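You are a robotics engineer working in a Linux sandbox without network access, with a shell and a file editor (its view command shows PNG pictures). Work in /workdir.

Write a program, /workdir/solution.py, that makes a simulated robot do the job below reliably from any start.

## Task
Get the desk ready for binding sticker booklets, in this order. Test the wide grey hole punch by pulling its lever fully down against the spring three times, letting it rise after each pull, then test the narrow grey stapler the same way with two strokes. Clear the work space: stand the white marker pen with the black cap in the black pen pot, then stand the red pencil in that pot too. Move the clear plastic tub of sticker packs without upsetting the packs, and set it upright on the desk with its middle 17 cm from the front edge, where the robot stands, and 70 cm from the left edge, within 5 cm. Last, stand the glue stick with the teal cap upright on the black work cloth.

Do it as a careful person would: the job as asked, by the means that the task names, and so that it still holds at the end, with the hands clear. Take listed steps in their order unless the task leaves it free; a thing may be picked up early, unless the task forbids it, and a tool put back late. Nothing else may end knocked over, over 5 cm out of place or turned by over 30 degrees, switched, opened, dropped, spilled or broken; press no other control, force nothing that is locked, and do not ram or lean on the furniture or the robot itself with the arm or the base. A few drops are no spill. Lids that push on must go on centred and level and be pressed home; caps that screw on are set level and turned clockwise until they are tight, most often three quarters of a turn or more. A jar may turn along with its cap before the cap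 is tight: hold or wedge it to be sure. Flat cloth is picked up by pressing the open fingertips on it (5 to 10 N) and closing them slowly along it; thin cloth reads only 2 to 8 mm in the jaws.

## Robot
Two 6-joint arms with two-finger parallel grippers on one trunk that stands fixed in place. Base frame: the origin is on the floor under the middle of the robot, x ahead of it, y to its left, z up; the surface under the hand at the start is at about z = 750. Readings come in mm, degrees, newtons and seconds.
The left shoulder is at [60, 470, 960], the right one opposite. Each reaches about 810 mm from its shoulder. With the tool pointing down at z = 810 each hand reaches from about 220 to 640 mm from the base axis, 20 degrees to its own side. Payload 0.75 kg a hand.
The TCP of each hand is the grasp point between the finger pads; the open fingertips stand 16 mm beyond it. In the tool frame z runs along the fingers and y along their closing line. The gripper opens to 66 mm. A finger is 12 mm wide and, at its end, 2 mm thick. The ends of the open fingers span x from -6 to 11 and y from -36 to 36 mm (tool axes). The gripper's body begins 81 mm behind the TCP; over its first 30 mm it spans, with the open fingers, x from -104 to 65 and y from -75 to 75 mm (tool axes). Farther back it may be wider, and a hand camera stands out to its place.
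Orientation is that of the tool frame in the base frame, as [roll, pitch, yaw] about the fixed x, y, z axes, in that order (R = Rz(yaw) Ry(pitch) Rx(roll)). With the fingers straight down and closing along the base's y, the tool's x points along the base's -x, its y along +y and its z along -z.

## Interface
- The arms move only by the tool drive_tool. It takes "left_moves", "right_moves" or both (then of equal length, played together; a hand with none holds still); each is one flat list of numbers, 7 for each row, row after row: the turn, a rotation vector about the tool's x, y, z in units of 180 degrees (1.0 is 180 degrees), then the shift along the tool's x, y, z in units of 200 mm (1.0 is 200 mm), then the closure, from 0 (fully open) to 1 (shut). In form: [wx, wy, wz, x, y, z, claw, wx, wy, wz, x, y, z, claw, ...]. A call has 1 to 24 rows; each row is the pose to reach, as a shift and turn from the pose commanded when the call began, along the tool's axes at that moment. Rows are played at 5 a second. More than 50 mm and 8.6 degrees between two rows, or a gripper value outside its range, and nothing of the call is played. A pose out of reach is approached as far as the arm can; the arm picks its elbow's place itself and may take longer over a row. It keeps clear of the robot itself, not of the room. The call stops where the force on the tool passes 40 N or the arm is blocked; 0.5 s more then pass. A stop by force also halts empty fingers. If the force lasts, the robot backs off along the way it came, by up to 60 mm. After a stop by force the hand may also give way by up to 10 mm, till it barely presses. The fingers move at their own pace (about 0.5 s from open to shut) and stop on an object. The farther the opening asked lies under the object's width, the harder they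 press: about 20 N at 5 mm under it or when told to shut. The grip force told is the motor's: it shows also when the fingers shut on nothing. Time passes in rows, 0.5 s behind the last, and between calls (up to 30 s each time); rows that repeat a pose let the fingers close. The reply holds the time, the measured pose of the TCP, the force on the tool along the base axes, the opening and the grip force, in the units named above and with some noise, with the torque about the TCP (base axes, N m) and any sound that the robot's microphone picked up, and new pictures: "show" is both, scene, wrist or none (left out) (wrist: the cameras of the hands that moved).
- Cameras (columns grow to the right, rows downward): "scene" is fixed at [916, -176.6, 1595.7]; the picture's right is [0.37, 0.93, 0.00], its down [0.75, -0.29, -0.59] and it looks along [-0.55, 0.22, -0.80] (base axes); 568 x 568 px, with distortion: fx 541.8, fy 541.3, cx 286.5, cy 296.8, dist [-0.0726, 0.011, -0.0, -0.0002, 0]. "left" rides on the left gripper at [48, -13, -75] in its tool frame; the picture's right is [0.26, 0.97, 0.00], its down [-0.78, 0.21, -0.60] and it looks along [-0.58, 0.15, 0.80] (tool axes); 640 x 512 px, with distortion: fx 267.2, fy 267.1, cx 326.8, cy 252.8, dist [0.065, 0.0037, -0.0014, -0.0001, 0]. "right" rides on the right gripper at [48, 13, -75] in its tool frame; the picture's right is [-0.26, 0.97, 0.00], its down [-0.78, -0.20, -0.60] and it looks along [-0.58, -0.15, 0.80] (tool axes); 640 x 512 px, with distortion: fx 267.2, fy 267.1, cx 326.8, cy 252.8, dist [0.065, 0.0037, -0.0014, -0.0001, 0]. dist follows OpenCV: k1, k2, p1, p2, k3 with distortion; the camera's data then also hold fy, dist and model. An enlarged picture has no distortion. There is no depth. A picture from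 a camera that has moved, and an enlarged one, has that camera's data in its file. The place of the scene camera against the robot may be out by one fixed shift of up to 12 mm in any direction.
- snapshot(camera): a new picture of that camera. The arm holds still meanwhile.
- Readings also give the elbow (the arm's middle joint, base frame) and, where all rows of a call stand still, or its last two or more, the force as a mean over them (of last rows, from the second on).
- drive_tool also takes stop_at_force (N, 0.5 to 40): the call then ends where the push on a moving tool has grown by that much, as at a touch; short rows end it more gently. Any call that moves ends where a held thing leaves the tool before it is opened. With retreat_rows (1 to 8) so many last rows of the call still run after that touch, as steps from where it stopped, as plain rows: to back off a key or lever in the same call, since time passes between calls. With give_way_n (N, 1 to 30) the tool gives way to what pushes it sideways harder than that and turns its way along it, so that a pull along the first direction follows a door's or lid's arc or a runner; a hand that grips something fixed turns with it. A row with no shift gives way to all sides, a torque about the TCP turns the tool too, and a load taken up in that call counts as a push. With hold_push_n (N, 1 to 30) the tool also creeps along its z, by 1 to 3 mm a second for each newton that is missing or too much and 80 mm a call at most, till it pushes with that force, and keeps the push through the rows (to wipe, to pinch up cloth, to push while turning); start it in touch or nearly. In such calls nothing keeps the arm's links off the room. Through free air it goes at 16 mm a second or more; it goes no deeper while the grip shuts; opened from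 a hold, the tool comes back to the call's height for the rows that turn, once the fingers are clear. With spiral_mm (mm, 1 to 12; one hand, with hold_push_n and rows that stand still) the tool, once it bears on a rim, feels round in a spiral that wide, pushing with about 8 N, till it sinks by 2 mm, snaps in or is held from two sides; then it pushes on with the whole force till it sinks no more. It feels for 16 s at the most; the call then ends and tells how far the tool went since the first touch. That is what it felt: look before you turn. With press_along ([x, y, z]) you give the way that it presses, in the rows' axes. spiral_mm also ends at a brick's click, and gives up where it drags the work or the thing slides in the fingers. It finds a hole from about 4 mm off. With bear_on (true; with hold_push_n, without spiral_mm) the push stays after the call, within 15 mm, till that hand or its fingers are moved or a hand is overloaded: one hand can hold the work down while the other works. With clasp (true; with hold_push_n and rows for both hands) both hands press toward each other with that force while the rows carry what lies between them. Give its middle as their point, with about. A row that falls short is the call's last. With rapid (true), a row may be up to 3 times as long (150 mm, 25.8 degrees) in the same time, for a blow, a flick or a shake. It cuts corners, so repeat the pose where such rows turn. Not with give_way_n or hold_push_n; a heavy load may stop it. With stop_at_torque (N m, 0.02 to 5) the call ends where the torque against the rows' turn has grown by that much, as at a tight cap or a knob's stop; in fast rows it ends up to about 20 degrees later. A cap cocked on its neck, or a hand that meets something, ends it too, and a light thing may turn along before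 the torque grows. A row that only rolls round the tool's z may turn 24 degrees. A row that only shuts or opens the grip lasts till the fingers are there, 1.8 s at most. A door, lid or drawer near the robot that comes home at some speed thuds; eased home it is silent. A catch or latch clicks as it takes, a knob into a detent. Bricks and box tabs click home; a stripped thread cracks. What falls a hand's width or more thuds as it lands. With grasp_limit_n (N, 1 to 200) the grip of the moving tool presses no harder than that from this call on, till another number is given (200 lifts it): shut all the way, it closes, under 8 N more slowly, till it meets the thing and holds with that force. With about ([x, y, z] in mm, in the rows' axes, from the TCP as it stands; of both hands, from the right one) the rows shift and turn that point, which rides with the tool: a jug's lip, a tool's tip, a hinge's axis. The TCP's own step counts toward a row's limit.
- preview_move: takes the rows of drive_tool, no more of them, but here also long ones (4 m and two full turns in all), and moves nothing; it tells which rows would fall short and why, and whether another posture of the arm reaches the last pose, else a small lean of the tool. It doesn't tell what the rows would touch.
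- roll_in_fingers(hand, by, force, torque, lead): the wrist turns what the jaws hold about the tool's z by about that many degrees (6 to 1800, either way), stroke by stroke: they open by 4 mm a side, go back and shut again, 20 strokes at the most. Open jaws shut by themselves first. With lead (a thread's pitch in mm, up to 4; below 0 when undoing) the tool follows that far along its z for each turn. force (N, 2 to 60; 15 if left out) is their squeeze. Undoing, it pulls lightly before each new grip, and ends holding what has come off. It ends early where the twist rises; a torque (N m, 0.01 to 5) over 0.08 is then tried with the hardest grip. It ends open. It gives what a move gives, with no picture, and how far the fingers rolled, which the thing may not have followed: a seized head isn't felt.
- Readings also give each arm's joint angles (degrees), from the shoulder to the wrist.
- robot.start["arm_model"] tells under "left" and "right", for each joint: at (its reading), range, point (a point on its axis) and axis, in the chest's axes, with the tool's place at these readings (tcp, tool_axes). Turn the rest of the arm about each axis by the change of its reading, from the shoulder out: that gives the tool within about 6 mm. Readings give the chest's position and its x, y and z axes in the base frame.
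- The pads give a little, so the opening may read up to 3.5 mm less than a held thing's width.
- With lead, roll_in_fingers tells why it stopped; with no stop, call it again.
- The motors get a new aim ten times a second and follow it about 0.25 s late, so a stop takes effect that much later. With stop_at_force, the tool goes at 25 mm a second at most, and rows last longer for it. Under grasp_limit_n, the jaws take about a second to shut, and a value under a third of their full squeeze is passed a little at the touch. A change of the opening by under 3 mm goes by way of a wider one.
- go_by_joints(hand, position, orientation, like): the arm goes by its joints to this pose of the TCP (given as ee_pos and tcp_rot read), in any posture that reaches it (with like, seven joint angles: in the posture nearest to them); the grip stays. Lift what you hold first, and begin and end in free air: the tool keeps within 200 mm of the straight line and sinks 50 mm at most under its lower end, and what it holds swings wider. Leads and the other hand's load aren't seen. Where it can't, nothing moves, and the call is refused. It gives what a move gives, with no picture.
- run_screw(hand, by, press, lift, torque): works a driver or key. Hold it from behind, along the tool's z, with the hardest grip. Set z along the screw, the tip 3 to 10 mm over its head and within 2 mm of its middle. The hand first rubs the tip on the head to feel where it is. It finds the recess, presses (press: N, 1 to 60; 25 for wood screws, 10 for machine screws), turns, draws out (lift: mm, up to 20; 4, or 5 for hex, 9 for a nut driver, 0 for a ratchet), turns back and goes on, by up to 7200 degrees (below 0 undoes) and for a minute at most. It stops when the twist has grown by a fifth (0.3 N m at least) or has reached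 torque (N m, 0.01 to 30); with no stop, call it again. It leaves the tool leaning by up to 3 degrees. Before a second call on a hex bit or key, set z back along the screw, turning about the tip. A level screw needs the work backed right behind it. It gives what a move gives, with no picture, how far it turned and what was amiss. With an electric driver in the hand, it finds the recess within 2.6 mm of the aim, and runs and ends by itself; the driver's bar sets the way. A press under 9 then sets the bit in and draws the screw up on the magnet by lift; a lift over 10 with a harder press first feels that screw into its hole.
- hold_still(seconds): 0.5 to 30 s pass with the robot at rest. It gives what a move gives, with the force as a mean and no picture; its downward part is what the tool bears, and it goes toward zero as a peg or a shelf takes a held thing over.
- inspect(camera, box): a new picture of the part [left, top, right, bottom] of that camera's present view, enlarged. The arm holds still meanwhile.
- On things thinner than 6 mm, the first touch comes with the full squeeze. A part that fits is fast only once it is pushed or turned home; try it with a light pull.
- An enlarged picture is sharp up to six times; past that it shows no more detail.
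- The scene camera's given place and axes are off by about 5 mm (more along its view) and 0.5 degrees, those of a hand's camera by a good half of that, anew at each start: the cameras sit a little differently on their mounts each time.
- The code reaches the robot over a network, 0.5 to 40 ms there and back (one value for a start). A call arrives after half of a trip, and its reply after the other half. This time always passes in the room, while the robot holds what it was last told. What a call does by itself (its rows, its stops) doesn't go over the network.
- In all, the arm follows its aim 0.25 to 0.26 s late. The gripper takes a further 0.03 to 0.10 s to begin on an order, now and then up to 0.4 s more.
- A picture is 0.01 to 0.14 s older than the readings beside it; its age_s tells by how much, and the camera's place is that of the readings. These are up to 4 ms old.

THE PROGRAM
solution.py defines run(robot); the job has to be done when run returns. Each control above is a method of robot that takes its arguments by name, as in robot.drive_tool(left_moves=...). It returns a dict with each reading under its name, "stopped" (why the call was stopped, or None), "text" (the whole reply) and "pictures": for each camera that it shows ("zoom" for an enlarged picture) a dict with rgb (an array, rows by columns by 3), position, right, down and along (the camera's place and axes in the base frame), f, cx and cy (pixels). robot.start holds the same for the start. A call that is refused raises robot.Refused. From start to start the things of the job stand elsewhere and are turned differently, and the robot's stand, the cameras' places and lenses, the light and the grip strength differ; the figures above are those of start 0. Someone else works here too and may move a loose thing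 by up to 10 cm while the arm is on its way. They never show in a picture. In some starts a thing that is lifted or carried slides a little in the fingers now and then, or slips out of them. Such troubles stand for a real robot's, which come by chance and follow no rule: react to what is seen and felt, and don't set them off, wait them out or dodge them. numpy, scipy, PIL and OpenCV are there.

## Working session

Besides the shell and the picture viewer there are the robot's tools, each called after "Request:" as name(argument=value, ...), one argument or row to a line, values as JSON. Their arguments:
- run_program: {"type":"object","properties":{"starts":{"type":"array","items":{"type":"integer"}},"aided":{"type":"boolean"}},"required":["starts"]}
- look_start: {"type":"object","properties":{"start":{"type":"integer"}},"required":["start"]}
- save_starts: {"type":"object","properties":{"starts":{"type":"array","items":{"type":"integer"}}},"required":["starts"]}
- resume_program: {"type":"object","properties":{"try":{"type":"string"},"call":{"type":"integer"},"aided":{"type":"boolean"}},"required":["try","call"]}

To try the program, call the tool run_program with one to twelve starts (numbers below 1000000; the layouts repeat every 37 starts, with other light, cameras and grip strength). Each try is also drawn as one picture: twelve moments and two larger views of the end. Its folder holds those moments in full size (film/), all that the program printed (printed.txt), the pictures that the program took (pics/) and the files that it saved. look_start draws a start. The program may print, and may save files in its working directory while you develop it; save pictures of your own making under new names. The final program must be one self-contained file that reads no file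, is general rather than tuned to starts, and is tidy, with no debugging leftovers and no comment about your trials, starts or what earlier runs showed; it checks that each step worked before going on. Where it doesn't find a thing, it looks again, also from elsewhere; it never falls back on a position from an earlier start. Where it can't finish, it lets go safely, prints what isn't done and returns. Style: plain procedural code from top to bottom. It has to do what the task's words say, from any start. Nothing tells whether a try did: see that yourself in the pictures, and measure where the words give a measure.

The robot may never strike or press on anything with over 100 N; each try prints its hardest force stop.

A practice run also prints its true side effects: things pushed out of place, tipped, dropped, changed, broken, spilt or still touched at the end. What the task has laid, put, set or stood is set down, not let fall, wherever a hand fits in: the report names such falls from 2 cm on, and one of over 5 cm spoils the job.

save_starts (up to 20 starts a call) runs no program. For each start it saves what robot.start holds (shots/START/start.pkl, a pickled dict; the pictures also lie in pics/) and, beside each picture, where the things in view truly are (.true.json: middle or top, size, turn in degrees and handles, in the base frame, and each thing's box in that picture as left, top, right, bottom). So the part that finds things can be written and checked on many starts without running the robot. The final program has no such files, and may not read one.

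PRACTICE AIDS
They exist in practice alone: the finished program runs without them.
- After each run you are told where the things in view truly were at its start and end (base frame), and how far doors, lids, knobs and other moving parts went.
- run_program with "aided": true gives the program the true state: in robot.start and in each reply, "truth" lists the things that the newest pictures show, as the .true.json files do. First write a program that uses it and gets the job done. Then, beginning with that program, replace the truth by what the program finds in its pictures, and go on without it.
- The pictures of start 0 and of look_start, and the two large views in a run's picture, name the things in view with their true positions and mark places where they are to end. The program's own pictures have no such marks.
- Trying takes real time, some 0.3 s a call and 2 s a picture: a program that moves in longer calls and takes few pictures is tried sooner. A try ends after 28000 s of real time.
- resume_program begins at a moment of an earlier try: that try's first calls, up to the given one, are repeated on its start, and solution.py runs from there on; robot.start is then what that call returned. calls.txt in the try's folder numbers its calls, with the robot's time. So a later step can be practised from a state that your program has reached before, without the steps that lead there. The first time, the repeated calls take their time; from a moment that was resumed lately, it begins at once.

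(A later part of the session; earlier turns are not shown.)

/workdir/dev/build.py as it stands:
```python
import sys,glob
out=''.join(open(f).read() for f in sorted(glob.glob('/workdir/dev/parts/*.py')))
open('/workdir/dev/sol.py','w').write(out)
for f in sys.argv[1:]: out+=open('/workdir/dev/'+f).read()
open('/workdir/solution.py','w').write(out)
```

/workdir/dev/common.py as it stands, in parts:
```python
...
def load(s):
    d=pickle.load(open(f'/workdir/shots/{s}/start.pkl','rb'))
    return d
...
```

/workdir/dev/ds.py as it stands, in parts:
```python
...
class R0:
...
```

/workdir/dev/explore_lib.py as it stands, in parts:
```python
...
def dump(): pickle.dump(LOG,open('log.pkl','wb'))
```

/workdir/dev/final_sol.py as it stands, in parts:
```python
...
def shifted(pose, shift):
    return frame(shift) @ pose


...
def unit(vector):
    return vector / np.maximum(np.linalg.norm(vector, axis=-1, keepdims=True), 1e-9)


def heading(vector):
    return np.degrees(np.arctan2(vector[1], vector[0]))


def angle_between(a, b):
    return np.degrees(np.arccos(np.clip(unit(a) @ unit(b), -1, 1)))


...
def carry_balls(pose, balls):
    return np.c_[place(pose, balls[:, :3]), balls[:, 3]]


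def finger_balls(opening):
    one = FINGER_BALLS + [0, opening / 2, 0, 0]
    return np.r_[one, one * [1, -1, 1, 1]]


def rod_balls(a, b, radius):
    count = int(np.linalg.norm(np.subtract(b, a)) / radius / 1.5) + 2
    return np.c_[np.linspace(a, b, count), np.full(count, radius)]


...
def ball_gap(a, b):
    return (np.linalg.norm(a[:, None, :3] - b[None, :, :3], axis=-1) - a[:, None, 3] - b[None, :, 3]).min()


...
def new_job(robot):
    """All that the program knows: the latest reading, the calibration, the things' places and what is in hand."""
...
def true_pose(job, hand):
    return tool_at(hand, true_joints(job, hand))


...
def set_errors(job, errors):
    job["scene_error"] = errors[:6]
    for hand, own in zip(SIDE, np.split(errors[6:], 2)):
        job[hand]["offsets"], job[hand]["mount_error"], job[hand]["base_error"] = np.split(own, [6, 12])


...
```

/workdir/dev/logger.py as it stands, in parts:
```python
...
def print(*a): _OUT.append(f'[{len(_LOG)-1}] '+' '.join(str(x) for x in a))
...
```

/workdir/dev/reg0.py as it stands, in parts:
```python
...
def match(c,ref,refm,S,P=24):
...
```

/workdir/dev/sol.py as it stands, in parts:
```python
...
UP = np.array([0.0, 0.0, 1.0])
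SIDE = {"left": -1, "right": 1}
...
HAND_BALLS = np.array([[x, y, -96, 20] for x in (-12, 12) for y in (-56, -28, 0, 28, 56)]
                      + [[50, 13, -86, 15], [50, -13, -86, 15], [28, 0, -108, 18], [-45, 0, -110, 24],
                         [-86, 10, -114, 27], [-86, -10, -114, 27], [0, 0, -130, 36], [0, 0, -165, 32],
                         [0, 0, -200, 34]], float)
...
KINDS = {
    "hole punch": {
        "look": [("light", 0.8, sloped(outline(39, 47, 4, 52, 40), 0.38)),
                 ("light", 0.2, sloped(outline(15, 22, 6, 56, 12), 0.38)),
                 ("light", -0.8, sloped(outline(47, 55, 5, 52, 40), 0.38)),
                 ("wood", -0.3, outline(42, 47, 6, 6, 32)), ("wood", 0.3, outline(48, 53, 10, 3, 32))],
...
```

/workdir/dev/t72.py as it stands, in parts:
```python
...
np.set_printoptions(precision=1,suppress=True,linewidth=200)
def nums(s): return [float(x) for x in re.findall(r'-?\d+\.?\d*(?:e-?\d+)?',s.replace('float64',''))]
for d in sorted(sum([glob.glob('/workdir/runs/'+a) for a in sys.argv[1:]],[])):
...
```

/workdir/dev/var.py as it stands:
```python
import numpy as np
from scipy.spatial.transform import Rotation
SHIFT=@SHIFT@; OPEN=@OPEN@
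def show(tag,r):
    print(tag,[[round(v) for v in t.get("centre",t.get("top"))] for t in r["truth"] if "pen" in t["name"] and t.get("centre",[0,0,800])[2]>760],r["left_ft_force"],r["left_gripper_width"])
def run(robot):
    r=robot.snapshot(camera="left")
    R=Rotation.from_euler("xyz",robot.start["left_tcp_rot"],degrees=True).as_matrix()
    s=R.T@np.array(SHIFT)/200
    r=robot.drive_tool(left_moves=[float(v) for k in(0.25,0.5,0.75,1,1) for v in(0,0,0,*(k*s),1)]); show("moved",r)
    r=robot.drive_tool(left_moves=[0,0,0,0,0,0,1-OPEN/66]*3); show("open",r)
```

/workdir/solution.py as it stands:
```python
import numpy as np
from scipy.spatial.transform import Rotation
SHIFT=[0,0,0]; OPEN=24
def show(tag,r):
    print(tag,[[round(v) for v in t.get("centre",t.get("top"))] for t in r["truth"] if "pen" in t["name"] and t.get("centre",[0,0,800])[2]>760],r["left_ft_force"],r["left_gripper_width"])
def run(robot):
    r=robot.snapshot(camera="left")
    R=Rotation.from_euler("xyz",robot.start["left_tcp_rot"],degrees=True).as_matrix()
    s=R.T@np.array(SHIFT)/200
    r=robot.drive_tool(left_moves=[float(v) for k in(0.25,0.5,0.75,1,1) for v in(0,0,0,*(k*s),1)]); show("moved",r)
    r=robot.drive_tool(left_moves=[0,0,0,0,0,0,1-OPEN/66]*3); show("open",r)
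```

Request:
resume_program(
  try="039_start1016",
  call=138,
  aided=true,
)

```text
start 1016: the program ran to its end; ended at 289 s after 3 calls; force stops 0; side effects: pen pot pen3 was pushed out of place; marker is still touched; picture: runs/044_start1016/film.png
truly, at the start (base frame, mm): hole punch lever middle [330.0, -60.0, 808.0], turned to -0.0 degrees (shut 0.0, open 16.0); stapler arm middle [360.0, 119.0, 791.0], turned to -0.0 degrees (shut 0.0, open 9.0); marker pen middle [460.0, 192.0, 759.0], turned 69.0 degrees; pen pot top [618.0, 369.0, 754.0], turned -43.0 degrees; pencil middle [327.0, 397.0, 754.0], turned 110.0 degrees; sticker tub middle [639.0, 127.0, 783.0], turned -135.0 degrees; desk front strip top [275.0, 100.0, 750.0], turned -90.0 degrees; glue stick middle [380.0, -169.0, 798.0], turned 43.0 degrees; work cloth middle [567.0, -189.0, 751.0]; hole punch middle [340.0, -60.0, 769.0], turned -90.0 degrees; stapler middle [360.0, 120.0, 766.0], turned -90.0 degrees; pencil middle [588.0, 359.0, 839.0], turned 19.0 degrees; pen middle [613.0, 341.0, 825.0], turned 77.0 degrees; marker pen middle [607.0, 382.0, 821.0], turned 63.0 degrees; pen middle [625.0, 396.0, 825.0], turned -107.0 degrees; pen middle [638.0, 349.0, 825.0], turned 139.0 degrees
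truly, at the end (base frame, mm): hole punch lever middle [333.0, -60.0, 808.0], turned to -0.0 degrees (shut 0.0, open 16.0); stapler arm middle [360.0, 118.0, 791.0], turned to -0.0 degrees (shut 0.0, open 9.0); marker pen middle [627.0, 366.0, 822.0], turned -14.0 degrees; pen pot top [618.0, 369.0, 754.0], turned -43.0 degrees; pencil middle [327.0, 397.0, 754.0], turned 110.0 degrees; sticker tub middle [639.0, 127.0, 783.0], turned -135.0 degrees; desk front strip top [275.0, 100.0, 750.0], turned -90.0 degrees; glue stick middle [380.0, -169.0, 798.0], turned 43.0 degrees; work cloth middle [567.0, -189.0, 751.0]; pencil middle [588.0, 359.0, 839.0], turned 22.0 degrees; pencil middle [642.0, 359.0, 830.0], turned 102.0 degrees; pen middle [638.0, 382.0, 822.0], turned -177.0 degrees; pen middle [634.0, 347.0, 824.0], turned 107.0 degrees; pen middle [614.0, 341.0, 825.0], turned 84.0 degrees; marker pen middle [607.0, 382.0, 821.0], turned 62.0 degrees; pen pot middle [618.0, 369.0, 799.0], turned -43.0 degrees
truly, parts that move: hole punch lever turns from 0 (shut) to 16 (open) degrees: -0 at the start, -0 to -0 on the way, -0 at the end; stapler arm turns from 0 (shut) to 9 (open) degrees: -0 at the start, -0 to -0 on the way, -0 at the end
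moved [[627, 367, 836], [618, 369, 754], [649, 378, 839], [588, 360, 839], [628, 395, 824], [639, 350, 825], [613, 341, 825], [608, 382, 821], [618, 369, 799]] [2.4, 1.2, 5.5] 19.0
open [[627, 366, 822], [618, 369, 754], [588, 359, 839], [642, 359, 830], [638, 382, 822], [634, 347, 824], [614, 341, 825], [607, 382, 821], [618, 369, 799]] [-6.7, -0.6, -0.4] 24.1
```

```bash
cd /workdir; sed 's/@SHIFT@/[0,0,16]/; s/@OPEN@/24/' dev/var.py > solution.py
```

```text
(no output)
```

Request:
resume_program(
  try="039_start1016",
  call=138,
  aided=true,
)

```text
start 1016: the program ran to its end; ended at 289 s after 3 calls; force stops 0; side effects: pen pot pen3 was pushed out of place; marker is still touched; picture: runs/045_start1016/film.png
truly, at the start (base frame, mm): hole punch lever middle [330.0, -60.0, 808.0], turned to -0.0 degrees (shut 0.0, open 16.0); stapler arm middle [360.0, 119.0, 791.0], turned to -0.0 degrees (shut 0.0, open 9.0); marker pen middle [460.0, 192.0, 759.0], turned 69.0 degrees; pen pot top [618.0, 369.0, 754.0], turned -43.0 degrees; pencil middle [327.0, 397.0, 754.0], turned 110.0 degrees; sticker tub middle [639.0, 127.0, 783.0], turned -135.0 degrees; desk front strip top [275.0, 100.0, 750.0], turned -90.0 degrees; glue stick middle [380.0, -169.0, 798.0], turned 43.0 degrees; work cloth middle [567.0, -189.0, 751.0]; hole punch middle [340.0, -60.0, 769.0], turned -90.0 degrees; stapler middle [360.0, 120.0, 766.0], turned -90.0 degrees; pencil middle [588.0, 359.0, 839.0], turned 19.0 degrees; pen middle [613.0, 341.0, 825.0], turned 77.0 degrees; marker pen middle [607.0, 382.0, 821.0], turned 63.0 degrees; pen middle [625.0, 396.0, 825.0], turned -107.0 degrees; pen middle [638.0, 349.0, 825.0], turned 139.0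 degrees
truly, at the end (base frame, mm): hole punch lever middle [333.0, -60.0, 808.0], turned to -0.0 degrees (shut 0.0, open 16.0); stapler arm middle [360.0, 118.0, 791.0], turned to -0.0 degrees (shut 0.0, open 9.0); marker pen middle [622.0, 368.0, 822.0], turned 34.0 degrees; pen pot top [618.0, 369.0, 754.0], turned -43.0 degrees; pencil middle [327.0, 397.0, 754.0], turned 110.0 degrees; sticker tub middle [639.0, 127.0, 783.0], turned -135.0 degrees; desk front strip top [275.0, 100.0, 750.0], turned -90.0 degrees; glue stick middle [380.0, -169.0, 798.0], turned 43.0 degrees; work cloth middle [567.0, -189.0, 751.0]; pencil middle [649.0, 378.0, 839.0], turned -168.0 degrees; pencil middle [588.0, 360.0, 839.0], turned 23.0 degrees; pen middle [630.0, 392.0, 823.0], turned -120.0 degrees; pen middle [639.0, 350.0, 825.0], turned 149.0 degrees; pen middle [615.0, 341.0, 824.0], turned 91.0 degrees; marker pen middle [607.0, 382.0, 821.0], turned 63.0 degrees; pen pot middle [618.0, 369.0, 799.0], turned -43.0 degrees
truly, parts that move: hole punch lever turns from 0 (shut) to 16 (open) degrees: -0 at the start, -0 to -0 on the way, -0 at the end; stapler arm turns from 0 (shut) to 9 (open) degrees: -0 at the start, -0 to -0 on the way, -0 at the end
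moved [[623, 368, 835], [618, 369, 754], [649, 378, 839], [588, 360, 839], [627, 395, 824], [639, 350, 825], [613, 341, 825], [608, 382, 821], [618, 369, 799]] [2.2, 0.0, -4.1] 19.0
open [[622, 368, 822], [618, 369, 754], [649, 378, 839], [588, 360, 839], [630, 392, 823], [639, 350, 825], [615, 341, 824], [607, 382, 821], [618, 369, 799]] [-6.5, -0.3, -1.0] 23.7
```

```bash
cd /workdir; cp dev/final_v2.py solution.py; grep -rl "pen pot pen" runs/*/*.txt | head; cd dev; python3 build.py logger.py >/dev/null; cp final_v2.py ../solution.py; python3 - <<'E'
import pickle
L=pickle.load(open('/workdir/runs/037_start1004/log.pkl','rb'))
for t in L[0]['truth']:
    if 'pen' in t['name']: print(t)
E
grep -n "pen \|top \|entry" ../runs/037_start1004/out.txt | head -20; head -20 ds.py
```

```text
{'name': 'marker pen', 'centre': [346.0, 199.0, 759.0], 'size': [135.0, 20.0, 18.0], 'yaw': -114.0, 'tilt': 0, 'foot_top_z': [750.0, 768.0]}
{'name': 'pen pot', 'top': [495.0, 313.0, 754.0], 'size': [55.0, 55.0], 'yaw': 82.0}
{'name': 'pencil', 'centre': [321.0, 325.0, 754.0], 'size': [172.0, 8.0, 8.0], 'yaw': 4.0, 'tilt': 0, 'foot_top_z': [750.0, 758.0]}
{'name': 'pen', 'centre': [469.0, 303.0, 825.0], 'size': [142.0, 12.0, 10.0], 'yaw': 18.0, 'tilt': 91, 'foot_top_z': [753.0, 896.0]}
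{'name': 'pencil', 'centre': [470.0, 332.0, 839.0], 'size': [172.0, 8.0, 8.0], 'yaw': -37.0, 'tilt': 96, 'foot_top_z': [753.0, 925.0]}
{'name': 'pencil', 'centre': [520.0, 294.0, 839.0], 'size': [172.0, 8.0, 8.0], 'yaw': 144.0, 'tilt': 83, 'foot_top_z': [753.0, 925.0]}
{'name': 'marker pen', 'centre': [491.0, 297.0, 821.0], 'size': [135.0, 20.0, 18.0], 'yaw': -172.0, 'tilt': 90, 'foot_top_z': [754.0, 889.0]}
{'name': 'pen', 'centre': [500.0, 341.0, 825.0], 'size': [142.0, 12.0, 10.0], 'yaw': -96.0, 'tilt': 97, 'foot_top_z': [753.0, 896.0]}
5:[37] fit ['pen pot'] [495.8 309.5 750. ] 0 [0.82, 0.23, 0.28]
31:[104] fit ['pen pot'] [495.5 309.8 750. ] 0 [0.81, 0.38, 0.81, 0.82]
32:[104] top red marker [ -6.5 -15.8 136. ] [ -0.3  -0.3 -57.3] 1.07
33:[104] pen yellow 141 0.7
34:[104] pen blue 84 0.5
35:[104] pen red 21 0.86
36:[104] pen green 324 0.66
37:[104] pen dark 201 0.84
50:[141]    TRUE marker pen [339.0, 208.0, 800.0] yaw -90.0 tilt 1 [791.0, 809.0]
53:[141]    TRUE marker pen [491.0, 297.0, 821.0] yaw -172.0 tilt 90 [754.0, 889.0]
55:[144] entry (np.float64(15.828798661298357), array([3. , 4.5, 0. ]), 19.0, 54) 1224
56:[149] fit ['pen pot'] [496.  309.9 750. ] 0 [0.76, 0.76, 0.33, 0.76]
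60:[152]    TRUE marker pen [500.0, 321.0, 972.0] yaw -179.0 tilt 90 [905.0, 1040.0]
64:[152]    TRUE marker pen [491.0, 297.0, 821.0] yaw -172.0 tilt 90 [754.0, 889.0]
68:[155]    TRUE marker pen [500.0, 319.0, 947.0] yaw 24.0 tilt 90 [879.0, 1014.0]
72:[155]    TRUE marker pen [491.0, 297.0, 821.0] yaw -172.0 tilt 90 [754.0, 889.0]
76:[158]    TRUE marker pen [500.0, 320.0, 918.0] yaw 29.0 tilt 90 [851.0, 986.0]
80:[158]    TRUE marker pen [491.0, 297.0, 821.0] yaw -172.0 tilt 90 [754.0, 889.0]
85:[161]    TRUE marker pen [501.0, 321.0, 837.0] yaw 160.0 tilt 90 [770.0, 905.0]
89:[161]    TRUE marker pen [491.0, 297.0, 821.0] yaw -172.0 tilt 90 [754.0, 889.0]
from common import *
import time,sys,os
exec(open('/workdir/dev/sol.py').read())
np.set_printoptions(precision=1,suppress=True,linewidth=200)
TRUE=TRACE=lambda *a:None
STARTS=[1,2,5,6,11,18,28,31,32,33]
class R0:
    def __init__(s,e): s.start=e
def all_views(d,errors=None):
    L=runlog(d); job=new_job(R0(L[0]))
    set_errors(job,L[0]['errors'] if errors is None else errors)
    V=[];T={}
    for e in L:
        if 'left_ee_pos' in e: job['reading']=e
        for t in e.get('truth',[]):
            k=t['name']+('' if t.get('tilt',0)<20 else ' up%d'%round(t['foot_top_z'][1]))+(' m' if t['name']=='pen pot' and 'centre' in t else '')
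            T.setdefault(k,t)
        for c,p in e['pictures'].items():
            v=make_view(job,c if c!='zoom' else e['kw']['camera'],p); v['zoom']=c=='zoom'; v['n']=e['n']; V.append(v)
    return job,V,T,L
```

```bash
cd /workdir/dev; cat > t73.py <<'E'
from ds import *
import pickle,glob,re
def nums(s): return [float(x) for x in re.findall(r'-?\d+\.?\d*(?:e-?\d+)?',s.replace('float64',''))]
CASES=[]
for d in sorted(sum([glob.glob('/workdir/runs/'+a) for a in sys.argv[2:]],[])):
    try: L=pickle.load(open(d+'/log.pkl','rb')); out=open(d+'/out.txt').read().split('\n')
    except Exception: continue
    job=new_job(R0(L[0])); set_errors(job,L[0]['errors'])
    rod=None; entry=None; pens={}
    for l in out:
        m=re.match(r"\[(\d+)\] (entry|bottom|take marker|take pencil|fit \['pen pot'\]|pen )(.*)",l)
        if not m: continue
        n=int(m[1])
        if m[2].startswith('take'): rod=m[2][5:]
        elif m[2].startswith('fit'): epot=np.array(nums(m[3])[:3])
        elif m[2]=='pen ': pens[m[3].split()[0]]=nums(m[3])
        elif m[2]=='entry': entry=nums(m[3]); ne=n
        elif rod==sys.argv[1] and 'truth' in L[n]:
            est=np.array(nums(m[3])[:3]); T=L[n]['truth']
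            try: pot=[np.array(t['top']) for t in T if t['name']=='pen pot' and 'top' in t][0]-[0,0,4]
            except Exception: continue
            mk=[np.array(t['centre'])-pot for t in T if t['name']=='marker pen']
            pc=[t for t in T if t['name']=='pencil']
            P=[t for t in T if t['name'] in('pen','pencil') and t['centre'][2]>800 and (rod=='marker' or t is not pc[0])]
            job['reading']=L[n]; hand=[h for h in SIDE if h+'_moves' in L[n]['kw']][0]
            pose=shifted(true_pose(job,hand),-epot)
            if rod=='marker': pose=shifted(pose,mk[0]-[entry[1],entry[2],67.5]-est)
            F=carry_balls(pose,np.r_[finger_balls(2*KINDS[rod]['radius']),finger_balls(24),HAND_BALLS])
            s=[]; cont={}
            for t in P:
                c=np.array(t['centre'])-pot; az=heading(c); ln=t['size'][0]; r=5.5 if t['name']=='pen' else 4
                u=unit(unit(c*[1,1,0])*0.122+UP); B=rod_balls(c-u*(ln/2-2),c+u*(ln/2-r),r)
                cand=[k for k in pens if (k in('yellow','green'))==(t['name']=='pencil')]
                k=min(cand,key=lambda k:abs((pens[k][0]-az+180)%360-180)); err=(pens[k][0]-az+180)%360-180
                g=ball_gap(F,B); cont[k+str(len(cont))]=B
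                if g<7 or abs(err)>10: s.append('%s gap %.1f err %d fit %.2f'%(k,g,err,pens[k][1]))
            for c in mk[rod=='marker':]:
                cont['mk'+str(len(cont))]=rod_balls(c-60*UP,c+60*UP,9)
                s.append('mk %.1f'%ball_gap(F,cont['mk'+str(len(cont)-1)]))
            print(d[14:].ljust(14),'worth %.0f floor %d lean %.0f tcpz %.0f'%(entry[0],entry[4],angle_between(pose[:3,2],-UP),pose[2,3]),' | '.join(s))
            CASES.append(dict(d=d,hand=hand,pot=pot,pose=pose,cont=cont,entry=entry,est=est,n=n,me=mk[0] if rod=='marker' else np.array(pc[0]['centre'])-pot))
pickle.dump(CASES,open(f'cases_{sys.argv[1]}.pkl','wb'))
E
python3 t73.py marker '01[89]_*' '02*' '03*'
```

```text
018_start11    worth 12 floor 19 lean 35 tcpz 157 yellow gap 4.8 err 0 fit 0.52 | mk 6.9
018_start15    worth 9 floor 19 lean 34 tcpz 149 yellow gap 3.8 err -1 fit 1.06 | blue gap 4.1 err 1 fit 0.56 | dark gap 6.7 err -2 fit 0.43 | mk 3.7
018_start16    worth 15 floor 19 lean 32 tcpz 158 green gap 6.7 err 3 fit 0.84 | mk 11.4
018_start17    worth 10 floor 19 lean 35 tcpz 159 mk 9.2
018_start18    worth 4 floor 19 lean 41 tcpz 155 mk 3.6
018_start19    worth 8 floor 19 lean 36 tcpz 141 yellow gap 1.3 err 0 fit 1.00 | dark gap -0.3 err -3 fit 0.46 | blue gap 6.9 err 0 fit 0.45 | mk -1.4
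018_start20    worth 8 floor 19 lean 35 tcpz 160 green gap 5.6 err 0 fit 0.88 | mk 15.2
018_start21    worth 9 floor 19 lean 41 tcpz 151 mk 5.8
019_start24    worth 14 floor 19 lean 44 tcpz 160 mk 15.2
019_start26    worth 9 floor 19 lean 35 tcpz 154 yellow gap 2.5 err 0 fit 1.06 | mk 14.2
019_start27    worth 9 floor 19 lean 37 tcpz 153 green gap 2.8 err -6 fit 0.78 | mk 0.5
019_start29    worth 5 floor 19 lean 34 tcpz 161 mk 15.5
019_start33    worth 12 floor 19 lean 36 tcpz 141 dark gap 2.0 err 1 fit 0.72 | mk -1.8
019_start33    worth 11 floor 19 lean 33 tcpz 132 yellow gap 1.8 err -3 fit 1.01 | dark gap 1.1 err 1 fit 0.70 | blue gap -1.2 err 2 fit 0.54 | mk -0.9
019_start36    worth 15 floor 19 lean 42 tcpz 154 red gap 2.5 err -7 fit 0.71 | mk 17.0
023_start23    worth 12 floor 19 lean 37 tcpz 156 mk 7.1
023_start28    worth 13 floor 19 lean 35 tcpz 144 green gap 3.8 err 0 fit 0.95 | dark gap 4.7 err -3 fit 0.83 | mk 4.9
023_start30    worth 16 floor 19 lean 40 tcpz 163 mk 15.5
023_start35    worth 16 floor 19 lean 34 tcpz 157 mk 10.3
023_start40    worth 15 floor 19 lean 34 tcpz 160 mk 15.7
023_start54    worth 3 floor 19 lean 39 tcpz 155 green gap 6.9 err 94 fit 0.37 | yellow gap 23.6 err -116 fit 0.09 | red gap 21.4 err -24 fit 0.36 | mk 9.4
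024_start111   worth 11 floor 19 lean 43 tcpz 160 red gap 5.8 err -6 fit 0.87 | dark gap 26.9 err -14 fit 0.34 | mk 20.7
024_start112   worth 10 floor 19 lean 32 tcpz 151 green gap 1.9 err 1 fit 0.73 | dark gap 5.7 err 4 fit 0.39 | mk 2.2
024_start113   worth 17 floor 19 lean 35 tcpz 152 red gap 6.0 err -8 fit 0.91 | mk 11.7
024_start115   worth 15 floor 19 lean 35 tcpz 161 dark gap 25.2 err -12 fit 0.16 | mk 12.1
024_start116   worth 14 floor 19 lean 36 tcpz 161 mk 8.3
024_start117   worth 3 floor 19 lean 45 tcpz 150 green gap 5.5 err 0 fit 0.89 | dark gap 9.1 err -18 fit 0.31 | mk 2.2
025_start113   worth 17 floor 19 lean 35 tcpz 151 red gap 5.7 err -5 fit 0.94 | mk 10.8
025_start116   worth 13 floor 19 lean 36 tcpz 161 mk 9.6
025_start120   worth 8 floor 8 lean 34 tcpz 146 yellow gap 2.6 err 0 fit 0.85 | blue gap 6.3 err 0 fit 0.83 | dark gap 6.1 err -9 fit 0.66 | mk 11.6
025_start125   worth 6 floor 19 lean 36 tcpz 160 mk 11.5
025_start133   worth 11 floor 19 lean 35 tcpz 146 green gap 2.8 err 3 fit 0.74 | dark gap 3.0 err -18 fit 0.36 | mk 5.3
025_start142   worth 13 floor 19 lean 35 tcpz 162 dark gap 22.4 err -13 fit 0.42 | mk 13.4
027_start143   worth 17 floor 19 lean 41 tcpz 159 mk 12.5
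027_start145   worth 16 floor 19 lean 46 tcpz 169 mk 24.3
027_start148   worth 9 floor 19 lean 44 tcpz 153 red gap 3.0 err -5 fit 0.93 | mk 17.9
027_start201   worth 14 floor 19 lean 35 tcpz 161 mk 13.2
027_start252   worth 20 floor 19 lean 40 tcpz 153 mk 7.8
027_start303   worth 20 floor 19 lean 35 tcpz 159 mk 9.2
035_start1004  worth 14 floor 19 lean 35 tcpz 150 mk 6.1
035_start1005  worth 2 floor 19 lean 45 tcpz 151 green gap 3.1 err 0 fit 0.95 | red gap 6.4 err -6 fit 0.69 | mk 0.2
035_start1031  worth 17 floor 19 lean 40 tcpz 157 mk 11.1
037_start1004  worth 16 floor 19 lean 35 tcpz 149 green gap 4.3 err 1 fit 0.66 | mk 8.9
037_start1005  worth 0 floor 19 lean 45 tcpz 151 green gap 2.9 err 0 fit 0.90 | red gap 5.6 err -3 fit 0.70 | mk 0.9
037_start1031  worth 16 floor 19 lean 41 tcpz 151 mk 7.9
037_start143   worth 15 floor 19 lean 41 tcpz 157 mk 11.3
```

```bash
cd /workdir/dev; python3 t73.py pencil '01[89]_*' '02*' '03*'; python3 t71.py '01[89]_*' '02*' '03*'
```

```text
018_start11    worth 31 floor 8 lean 50 tcpz 166 mk 25.7 | mk 15.4
018_start15    worth 29 floor 8 lean 41 tcpz 169 green gap 2.3 err -1 fit 0.71 | dark gap 35.9 err -126 fit 0.47 | mk 33.1 | mk 21.1
018_start16    worth 31 floor 8 lean 61 tcpz 165 mk 32.3 | mk 39.9
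018_start17    worth 29 floor 8 lean 45 tcpz 167 mk 18.9 | mk 23.3
018_start18    worth 25 floor 8 lean 42 tcpz 163 dark gap 5.9 err 0 fit 0.66 | mk 13.0 | mk 22.0
018_start19    worth 28 floor 13 lean 43 tcpz 164 mk 20.9 | mk 12.5
018_start20    worth 28 floor 8 lean 41 tcpz 167 mk 21.2 | mk 35.7
018_start21    worth 29 floor 8 lean 48 tcpz 169 blue gap 49.5 err 12 fit 0.38 | mk 27.8 | mk 19.8
019_start24    worth 32 floor 8 lean 37 tcpz 168 green gap -1.7 err 2 fit 0.73 | mk 24.2 | mk 22.6
019_start26    worth 30 floor 8 lean 49 tcpz 168 mk 25.7 | mk 42.2
019_start27    worth 31 floor 8 lean 57 tcpz 165 mk 13.3 | mk 30.4
019_start29    worth 28 floor 13 lean 45 tcpz 163 mk 16.0 | mk 32.7
019_start33    worth 33 floor 8 lean 40 tcpz 164 dark gap 9.4 err -134 fit 0.39 | mk 32.6 | mk 26.3
019_start36    worth 27 floor 8 lean 37 tcpz 168 mk 18.6 | mk 25.3
023_start23    worth 23 floor 8 lean 27 tcpz 173 mk 23.4 | mk 33.2
023_start28    worth 30 floor 13 lean 44 tcpz 164 dark gap 19.8 err -24 fit 0.78 | mk 27.5 | mk 11.1
023_start30    worth 29 floor 8 lean 36 tcpz 167 mk 19.1 | mk 36.8
023_start35    worth 31 floor 8 lean 55 tcpz 167 mk 33.3 | mk 17.2
023_start40    worth 32 floor 8 lean 54 tcpz 174 mk 23.0 | mk 34.5
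023_start54    worth 30 floor 8 lean 48 tcpz 169 green gap 11.4 err 97 fit 0.38 | yellow gap 51.8 err -113 fit 0.11 | red gap 63.8 err -21 fit 0.37 | mk 37.2 | mk 37.6
024_start111   worth 31 floor 8 lean 60 tcpz 164 dark gap 58.8 err -14 fit 0.34 | mk 21.3 | mk 37.3
024_start112   worth 31 floor 8 lean 49 tcpz 171 mk 36.1 | mk 40.4
024_start115   worth 32 floor 8 lean 57 tcpz 172 dark gap 64.5 err -12 fit 0.21 | mk 33.6 | mk 46.0
024_start116   worth 32 floor 8 lean 64 tcpz 160 mk 20.1 | mk 12.5
024_start117   worth 21 floor 19 lean 46 tcpz 163 yellow gap -1.8 err 1 fit 0.65 | blue gap 4.2 err 3 fit 0.54 | dark gap 23.3 err -12 fit 0.40 | mk 16.7 | mk 26.8
025_start113   worth 30 floor 13 lean 46 tcpz 159 red gap 1.8 err -8 fit 0.90 | mk 18.3 | mk 32.0
025_start116   worth 32 floor 8 lean 59 tcpz 165 mk 25.1 | mk 15.5
025_start120   worth 32 floor 8 lean 39 tcpz 171 red gap 10.6 err -64 fit 0.67 | mk 19.3 | mk 40.6
025_start125   worth 27 floor 19 lean 53 tcpz 169 mk 35.3 | mk 42.7
025_start133   worth 31 floor 8 lean 43 tcpz 154 dark gap 30.3 err -15 fit 0.36 | mk 27.8 | mk 11.8
025_start142   worth 31 floor 8 lean 41 tcpz 167 blue gap 6.9 err 13 fit 0.33 | red gap 6.5 err -6 fit 0.58 | dark gap 38.0 err -13 fit 0.42 | mk 22.3 | mk 34.8
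026_start113   worth 30 floor 13 lean 56 tcpz 164 mk 16.1 | mk 32.7
027_start145   worth 29 floor 19 lean 43 tcpz 171 yellow gap 5.4 err 1 fit 0.89 | mk 23.9 | mk 34.8
027_start148   worth 31 floor 8 lean 60 tcpz 166 dark gap 58.5 err -14 fit 0.29 | mk 20.4 | mk 37.2
027_start201   worth 31 floor 8 lean 63 tcpz 161 dark gap 5.9 err -11 fit 0.49 | mk 33.9 | mk 17.8
027_start252   worth 29 floor 8 lean 36 tcpz 155 blue gap 3.3 err 1 fit 0.83 | mk 9.6 | mk 29.9
027_start303   worth 31 floor 8 lean 45 tcpz 168 green gap 5.4 err -1 fit 0.76 | dark gap 32.2 err -11 fit 0.37 | mk 30.4 | mk 20.6
032_start143   worth 32 floor 8 lean 47 tcpz 163 green gap 5.4 err -3 fit 0.78 | dark gap 26.7 err -10 fit 0.80 | mk 23.7 | mk 16.5
035_start1004  worth 32 floor 8 lean 59 tcpz 166 mk 23.5 | mk 17.7
035_start1005  worth 20 floor 13 lean 51 tcpz 163 red gap 5.3 err -6 fit 0.70 | mk 25.9 | mk 34.7
035_start1031  worth 32 floor 8 lean 47 tcpz 171 green gap 5.6 err 0 fit 0.63 | mk 31.0 | mk 23.0
037_start1004  worth 32 floor 8 lean 58 tcpz 166 mk 24.4 | mk 18.6
037_start1005  worth 18 floor 19 lean 49 tcpz 164 yellow gap 17.4 err -162 fit 0.00 | blue gap 7.7 err -54 fit 0.12 | dark gap 37.8 err -12 fit 0.39 | mk 15.6 | mk 28.7
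037_start1031  worth 32 floor 8 lean 54 tcpz 174 mk 28.8 | mk 22.1
037_start143   worth 32 floor 8 lean 53 tcpz 173 dark gap 29.3 err -10 fit 0.74 | mk 29.8 | mk 21.2
018_start11 154 m st6 set_fin:mark16
018_start15 220 m st6 set_fin:mark12
018_start17 1 ? st0 travel:penc63 | 134 m st6 set_fin:mark18
018_start18 159 m st6 set_fin:mark18
018_start19 136 m st6 set_fin:mark10
018_start20 117 m st0 travel:penc63 | 137 m st6 set_fin:mark17
018_start21 160 m st6 set_fin:mark16
019_start23 1 ? st0 travel:penc63
019_start26 168 m st6 set_fin:mark18
019_start27 134 m st6 set_fin:mark18
019_start29 130 m st6 set_fin:mark17
019_start33 166 m st6 set_fin:mark14
019_start36 135 m st6 set_fin:mark17
023_start23 1 ? st0 travel:penc63 | 144 m st6 set_fin:mark15
023_start28 180 m st6 take:pen27 | 182 p st6 lift:penc63
023_start30 137 m st6 set_fin:mark17
023_start35 139 m st4 lower_i:penc4
023_start54 167 m st4 lower_i:mark3
024_start112 1 ? st0 travel:pen48 | 186 m st6 set_fin:mark15,penc3
024_start113 134 m st6 set_fin:mark15
024_start115 140 m st6 set_fin:mark17
024_start117 1 ? st0 travel:pen48
025_start113 131 m st6 set_fin:mark16
025_start116 240 p st5 lower_i:pen4,pen3
025_start120 165 m st6 set_fin:mark7
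025_start125 141 m st6 set_fin:mark18
025_start133 1 ? st0 travel:penc64 | 136 m st6 set_fin:mark16
027_start148 129 m st0 travel:penc63 | 142 m st0 travel:pen49 | 160 m st6 set_fin:mark15
027_start252 149 m st6 set_fin:mark17
027_start303 1 ? st0 travel:pen26 | 136 m st6 set_fin:mark18
032_start143 146 p st5 lower_i:penc3,pen4
035_start1004 1 ? st0 travel:pen26 | 171 m st6 set_fin:mark17
035_start1005 164 m st6 set_fin:mark16
035_start1031 139 m st5 lower_i:mark30 | 140 m st6 set_fin:mark18
037_start1004 1 ? st0 travel:pen26 | 162 m st6 set_fin:mark16
037_start1005 163 m st6 set_fin:mark16 | 244 p st3 lower_i:penc4,pen5
037_start1031 137 m st6 set_fin:mark15
```

```bash
cd /workdir/dev; cat t70.py; python3 t70.py '01[89]_*' '02*' '03*'
```

```text
import pickle,sys,glob,numpy as np,re
for d in sorted(sum([glob.glob('/workdir/runs/'+a) for a in sys.argv[1:]],[])):
    try: L=pickle.load(open(d+'/log.pkl','rb')); out=open(d+'/out.txt').read().split('\n')
    except Exception: continue
    n=[int(l[1:].split(']')[0]) for l in out if 'pencil top' in l]
    if not n: continue
    b=[int(l[1:].split(']')[0]) for l in out if '] bottom' in l][-1]
    ent=[l for l in out if '] entry' in l][-1]; nums=[float(x) for x in re.findall(r'-?\d+\.?\d*',ent.replace('float64',''))][1:]
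    e=np.array(nums[1:3]); az=nums[5]
    def state(k):
        pot=None
        for q in L[:k+1]:
            for t in q.get('truth',[]):
                if t['name']=='pen pot': pot=np.array(t.get('top',t.get('centre')))[:2]
        T=[q['truth'] for q in L[:k+1] if q.get('truth')][-1]
        p=[t for t in T if t['name']=='pencil'][0]
        y,tl=np.radians([p['yaw'],p['tilt']]); return np.array(p['centre'][:2])-pot,p['yaw'],p['tilt'],p['centre'][2]
    c0,y0,t0,z0=state(b); c1,y1,t1,z1=state(n[-1])
    rel=(az-np.degrees(np.arctan2(e[1],e[0]))+180)%360-180
    print(d[14:].ljust(15),'entry r%.0f'%np.linalg.norm(e),'drop',nums[4],'fingers-vs-outward %4.0f'%rel,'| bottom r%.0f t%d z%d'%(np.linalg.norm(c0),abs(t0-90),z0),'| end r%.0f t%d z%d moved %.0f'%(np.linalg.norm(c1),abs(t1-90),z1,np.linalg.norm(c1-c0)))
018_start11     entry r29 drop 8.0 fingers-vs-outward   90 | bottom r31 t1 z846 | end r32 t1 z840 moved 1
018_start15     entry r28 drop 8.0 fingers-vs-outward   42 | bottom r32 t3 z849 | end r32 t2 z840 moved 3
018_start16     entry r29 drop 8.0 fingers-vs-outward  120 | bottom r34 t2 z852 | end r33 t2 z840 moved 1
018_start17     entry r29 drop 8.0 fingers-vs-outward  -75 | bottom r32 t0 z845 | end r25 t29 z829 moved 33
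018_start18     entry r28 drop 8.0 fingers-vs-outward  -50 | bottom r33 t2 z841 | end r32 t2 z840 moved 1
018_start19     entry r29 drop 13.0 fingers-vs-outward   68 | bottom r33 t1 z851 | end r32 t1 z840 moved 1
018_start20     entry r28 drop 8.0 fingers-vs-outward  108 | bottom r31 t1 z845 | end r32 t2 z840 moved 2
018_start21     entry r27 drop 8.0 fingers-vs-outward   60 | bottom r32 t2 z848 | end r33 t1 z840 moved 2
019_start24     entry r28 drop 8.0 fingers-vs-outward  -28 | bottom r33 t3 z847 | end r31 t3 z840 moved 1
019_start26     entry r28 drop 8.0 fingers-vs-outward -112 | bottom r33 t1 z848 | end r33 t1 z840 moved 0
019_start27     entry r28 drop 8.0 fingers-vs-outward   66 | bottom r32 t3 z846 | end r31 t8 z839 moved 8
019_start29     entry r27 drop 13.0 fingers-vs-outward   87 | bottom r29 t1 z844 | end r32 t2 z840 moved 4
019_start33     entry r26 drop 8.0 fingers-vs-outward -165 | bottom r32 t3 z849 | end r32 t4 z840 moved 1
019_start36     entry r29 drop 8.0 fingers-vs-outward  -49 | bottom r33 t4 z847 | end r33 t4 z840 moved 1
023_start23     entry r28 drop 8.0 fingers-vs-outward   60 | bottom r32 t2 z847 | end r31 t2 z840 moved 7
023_start28     entry r29 drop 13.0 fingers-vs-outward   81 | bottom r33 t1 z849 | end r32 t0 z840 moved 1
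023_start30     entry r28 drop 8.0 fingers-vs-outward   96 | bottom r32 t1 z847 | end r31 t1 z840 moved 1
023_start35     entry r29 drop 8.0 fingers-vs-outward   86 | bottom r34 t1 z848 | end r33 t1 z840 moved 1
023_start40     entry r27 drop 8.0 fingers-vs-outward   70 | bottom r34 t2 z849 | end r33 t1 z840 moved 1
023_start54     entry r28 drop 8.0 fingers-vs-outward  166 | bottom r31 t3 z849 | end r31 t4 z840 moved 0
024_start111    entry r28 drop 8.0 fingers-vs-outward  120 | bottom r33 t1 z850 | end r33 t2 z840 moved 1
024_start112    entry r29 drop 8.0 fingers-vs-outward  130 | bottom r32 t3 z848 | end r31 t4 z839 moved 10
024_start115    entry r28 drop 8.0 fingers-vs-outward  149 | bottom r33 t3 z850 | end r33 t2 z840 moved 1
024_start116    entry r28 drop 8.0 fingers-vs-outward   68 | bottom r34 t1 z850 | end r32 t1 z840 moved 1
024_start117    entry r28 drop 19.0 fingers-vs-outward   16 | bottom r33 t3 z852 | end r33 t3 z840 moved 2
025_start113    entry r28 drop 13.0 fingers-vs-outward  115 | bottom r32 t1 z849 | end r31 t5 z840 moved 10
025_start116    entry r27 drop 8.0 fingers-vs-outward   71 | bottom r33 t2 z851 | end r30 t7 z840 moved 9
025_start120    entry r26 drop 8.0 fingers-vs-outward -125 | bottom r28 t2 z847 | end r31 t5 z840 moved 5
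025_start125    entry r28 drop 19.0 fingers-vs-outward  147 | bottom r31 t3 z857 | end r32 t4 z840 moved 1
025_start133    entry r27 drop 8.0 fingers-vs-outward  141 | bottom r33 t3 z844 | end r33 t3 z840 moved 0
025_start142    entry r27 drop 8.0 fingers-vs-outward    3 | bottom r32 t4 z848 | end r32 t5 z840 moved 1
026_start113    entry r28 drop 13.0 fingers-vs-outward  115 | bottom r34 t1 z851 | end r32 t1 z840 moved 1
027_start145    entry r29 drop 19.0 fingers-vs-outward   58 | bottom r34 t2 z858 | end r33 t1 z840 moved 3
027_start148    entry r28 drop 8.0 fingers-vs-outward  114 | bottom r33 t1 z848 | end r33 t1 z840 moved 0
027_start201    entry r28 drop 8.0 fingers-vs-outward -162 | bottom r31 t4 z846 | end r31 t4 z840 moved 1
027_start252    entry r28 drop 8.0 fingers-vs-outward   90 | bottom r32 t1 z844 | end r32 t3 z840 moved 3
027_start303    entry r29 drop 8.0 fingers-vs-outward   54 | bottom r33 t3 z848 | end r32 t3 z840 moved 1
032_start143    entry r28 drop 8.0 fingers-vs-outward   55 | bottom r33 t3 z849 | end r32 t3 z840 moved 1
035_start1004   entry r28 drop 8.0 fingers-vs-outward   68 | bottom r32 t1 z851 | end r27 t28 z830 moved 28
035_start1005   entry r28 drop 13.0 fingers-vs-outward  116 | bottom r33 t2 z849 | end r32 t2 z840 moved 1
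035_start1031   entry r28 drop 8.0 fingers-vs-outward   55 | bottom r33 t4 z852 | end r33 t4 z840 moved 0
037_start1004   entry r27 drop 8.0 fingers-vs-outward   69 | bottom r31 t2 z851 | end r32 t2 z840 moved 1
037_start1005   entry r29 drop 19.0 fingers-vs-outward   42 | bottom r27 t6 z852 | end r26 t6 z840 moved 1
037_start1031   entry r28 drop 8.0 fingers-vs-outward   67 | bottom r34 t2 z852 | end r33 t2 z840 moved 1
037_start143    entry r28 drop 8.0 fingers-vs-outward   67 | bottom r34 t4 z854 | end r33 t4 z840 moved 1
```

```bash
cd /workdir/runs; for d in 019_start33 023_start28 024_start117 025_start133 018_start19; do echo == $d; awk '/take marker/{f=1} f&&/held|take marker|entry/{print; c++} c>=4{exit}' $d/out.txt | cut -c1-220; done; cat ../dev/mkres.py; cat ../dev/calls.py | head -30
```

```text
== 019_start33
[115] take marker (array([-0.2, -0.3,  0.1]), array([-1.2,  1.9,  1.9])) 15.6 [-14.5, 6.6, 7.4]
[119] entry (np.float64(11.686898221221524), array([6., 3., 0.]), 19.0, 42) 1152
[123] held True [4.1] [7.5] (array([ 0. , -0.8,  0.5]), array([17.9, -0.8,  0.9])) tip [543.7 399.6 966. ] axis [0.9 0.8]
[127] held True [3.6] [7.6] (array([-0. , -1.3, -0.3]), array([-0.5, -0.4,  0. ])) tip [545.5 398.4 901.8] axis [0.5 0.6]
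== 023_start28
[116] take marker (array([-0.1, -0. ,  0.2]), array([-0.9,  1.2, -0.3])) 18.9 [-11.0, 7.5, 6.0]
[120] entry (np.float64(13.190501564202496), array([6. , 7.5, 0. ]), 19.0, 0) 864
[124] held True [5.] [6.7] (array([-0. ,  1.1, -0.5]), array([-11.6,  -1.6,   0.1])) tip [561.2 267.5 957.3] axis [ 1. -0.]
[130] held True [5.1] [7.1] (array([-0. , -0.6,  0.1]), array([ 1.3,  0. , -0.3])) tip [561.2 261.8 902. ] axis [-0.6 -0.1]
== 024_start117
[114] take marker (array([0.6, 0.4, 0.1]), array([ 2.8, -3.6, -3.1])) 18.8 [-3.7, 5.2, 4.9]
[140] take marker (array([-0.4, -0.2, -0.2]), array([ 0.3,  1.6, -0.1])) 18.7 [-7.9, 8.6, 4.7]
[144] entry (np.float64(2.7920588874620007), array([ 6. , -4.5,  0. ]), 19.0, -24) 396
[148] held True [4.6] [5.8] (array([ 0. ,  0.2, -0.2]), array([-5.3, -0.5,  2.1])) tip [620.7 131.5 951. ] axis [ 0.1 -0.4]
== 025_start133
[114] take marker (array([ 0.3,  0.3, -0.3]), array([ 1. , -1. ,  1.9])) 19.2 [-12.9, 2.3, 7.1]
[118] entry (np.float64(10.793826103353348), array([10.5,  1.5,  0. ]), 19.0, -36) 864
[123] held True [5.5] [6.6] (array([-0. ,  0.8,  0.3]), array([-4.9,  0.1, -3.1])) tip [600.9 345.8 947.8] axis [ 0.4 -0.9]
[126] held True [5.2] [7.5] (array([-0. , -0.2, -0. ]), array([-0.3, -0.7, -0.1])) tip [596.7 342.7 902. ] axis [-0.1  0. ]
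== 018_start19
[113] take marker (array([-0. , -0.1, -0.2]), array([0.1, 0.7, 1.2])) 19.2 [-13.7, 2.2, 7.9]
[117] entry (np.float64(7.835705493774043), array([-6.,  6.,  0.]), 19.0, -30, np.float64(1.2771592893129196), np.float64(1.6014432963927128)) 576
[122] held True [4.7] [6.2] (array([-0. ,  0.6,  0.6]), array([-0.2, -1.1, -1.8])) tip [627.9 353.5 945.7] axis [ 0.3 -1.4]
[126] held True [4.1] [6.8] (array([-0. , -0.5,  0. ]), array([ 0.3, -0.2,  0.6])) tip [622.8 353.6 902. ] axis [-0.7  0. ]
from t6 import *
import pickle,sys
d,call,step=sys.argv[1],int(sys.argv[2]),int(sys.argv[3]); L=pickle.load(open(f'/workdir/runs/{d}/log.pkl','rb'))
s=int(d.split('start')[1])%37; job=layout(s); T={}
for e in L[:call+1]:
    for t in e.get('truth',[]):
        if t['name']=='pencil' and t['centre'][2]<760 or t['name'] in('sticker tub','glue stick') or t['name']=='pen pot' and 'top' in t: T[t['name']]=t
th={n:t['pose'] for n,t in job['things'].items() if step<=3 or n!='marker' and (step<=4 or n!='pencil')}
if 'sticker tub' in T: th['tub']=frame((*T['sticker tub']['centre'][:2],750),turn_z(T['sticker tub']['yaw']))
if 'pen pot' in T: th['pen pot']=frame((*T['pen pot']['top'][:2],750))
if 'pencil' in T and 'pencil' in th: th['pencil']=frame((*T['pencil']['centre'][:2],th['pencil'][2,3]),turn_z(T['pencil']['yaw']))
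nx=[e for e in L[call+1:] if 'aim' in e][0]
open('res.py','w').write(f'''

def survey(job):
    set_errors(job,np.array({L[0]['errors'].tolist()})); job['tub_goal']=np.array({list(map(float,job['goal']))+[750.]}); job['keep_out']={[tuple(map(float,b)) for b in job['keep_out']]}
    for n,p in { {n:p.tolist() for n,p in th.items()} }.items(): note(job,n,np.array(p))
    for h,p in { {h:p.tolist() for h,p in nx['aim'].items()} }.items(): job[h]['aim']=np.array(p)
_nj=new_job
def new_job(robot):
    job=_nj(robot); survey(job); return job
STEPS[:]=STEPS[{step}:]
''')
from ds import *
import pickle
d,h,lo,hi=sys.argv[1],sys.argv[2],int(sys.argv[3]),int(sys.argv[4]); L=pickle.load(open(f'/workdir/runs/{d}/log.pkl','rb'))
job=new_job(R0(L[0])); set_errors(job,L[0]['errors'])
for e in L[lo:hi+1]:
    if 'left_ee_pos' in e:
        job['reading']=e; p=true_pose(job,h); nx=L[min(e['n']+1,len(L)-1)]
        tr=[(t['centre'],t.get('tilt')) for t in e.get('truth',[]) if t['name'] in sys.argv[5:]]
        print(e['n'],'%.1f'%e['clock'],'/'.join([s for s in e['stack'] if s not in('play','follow','run','attempt')][-2:]),p[:3,3],'aim',nx['aim'][h][:3,3]-e[h+'_ee_pos'],'j3',round(read_joints(job,h)[2]),'w',e[h+'_gripper_width'],'F',e[h+'_ft_force'],(e['stopped'] or '')[:75],*tr)
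```

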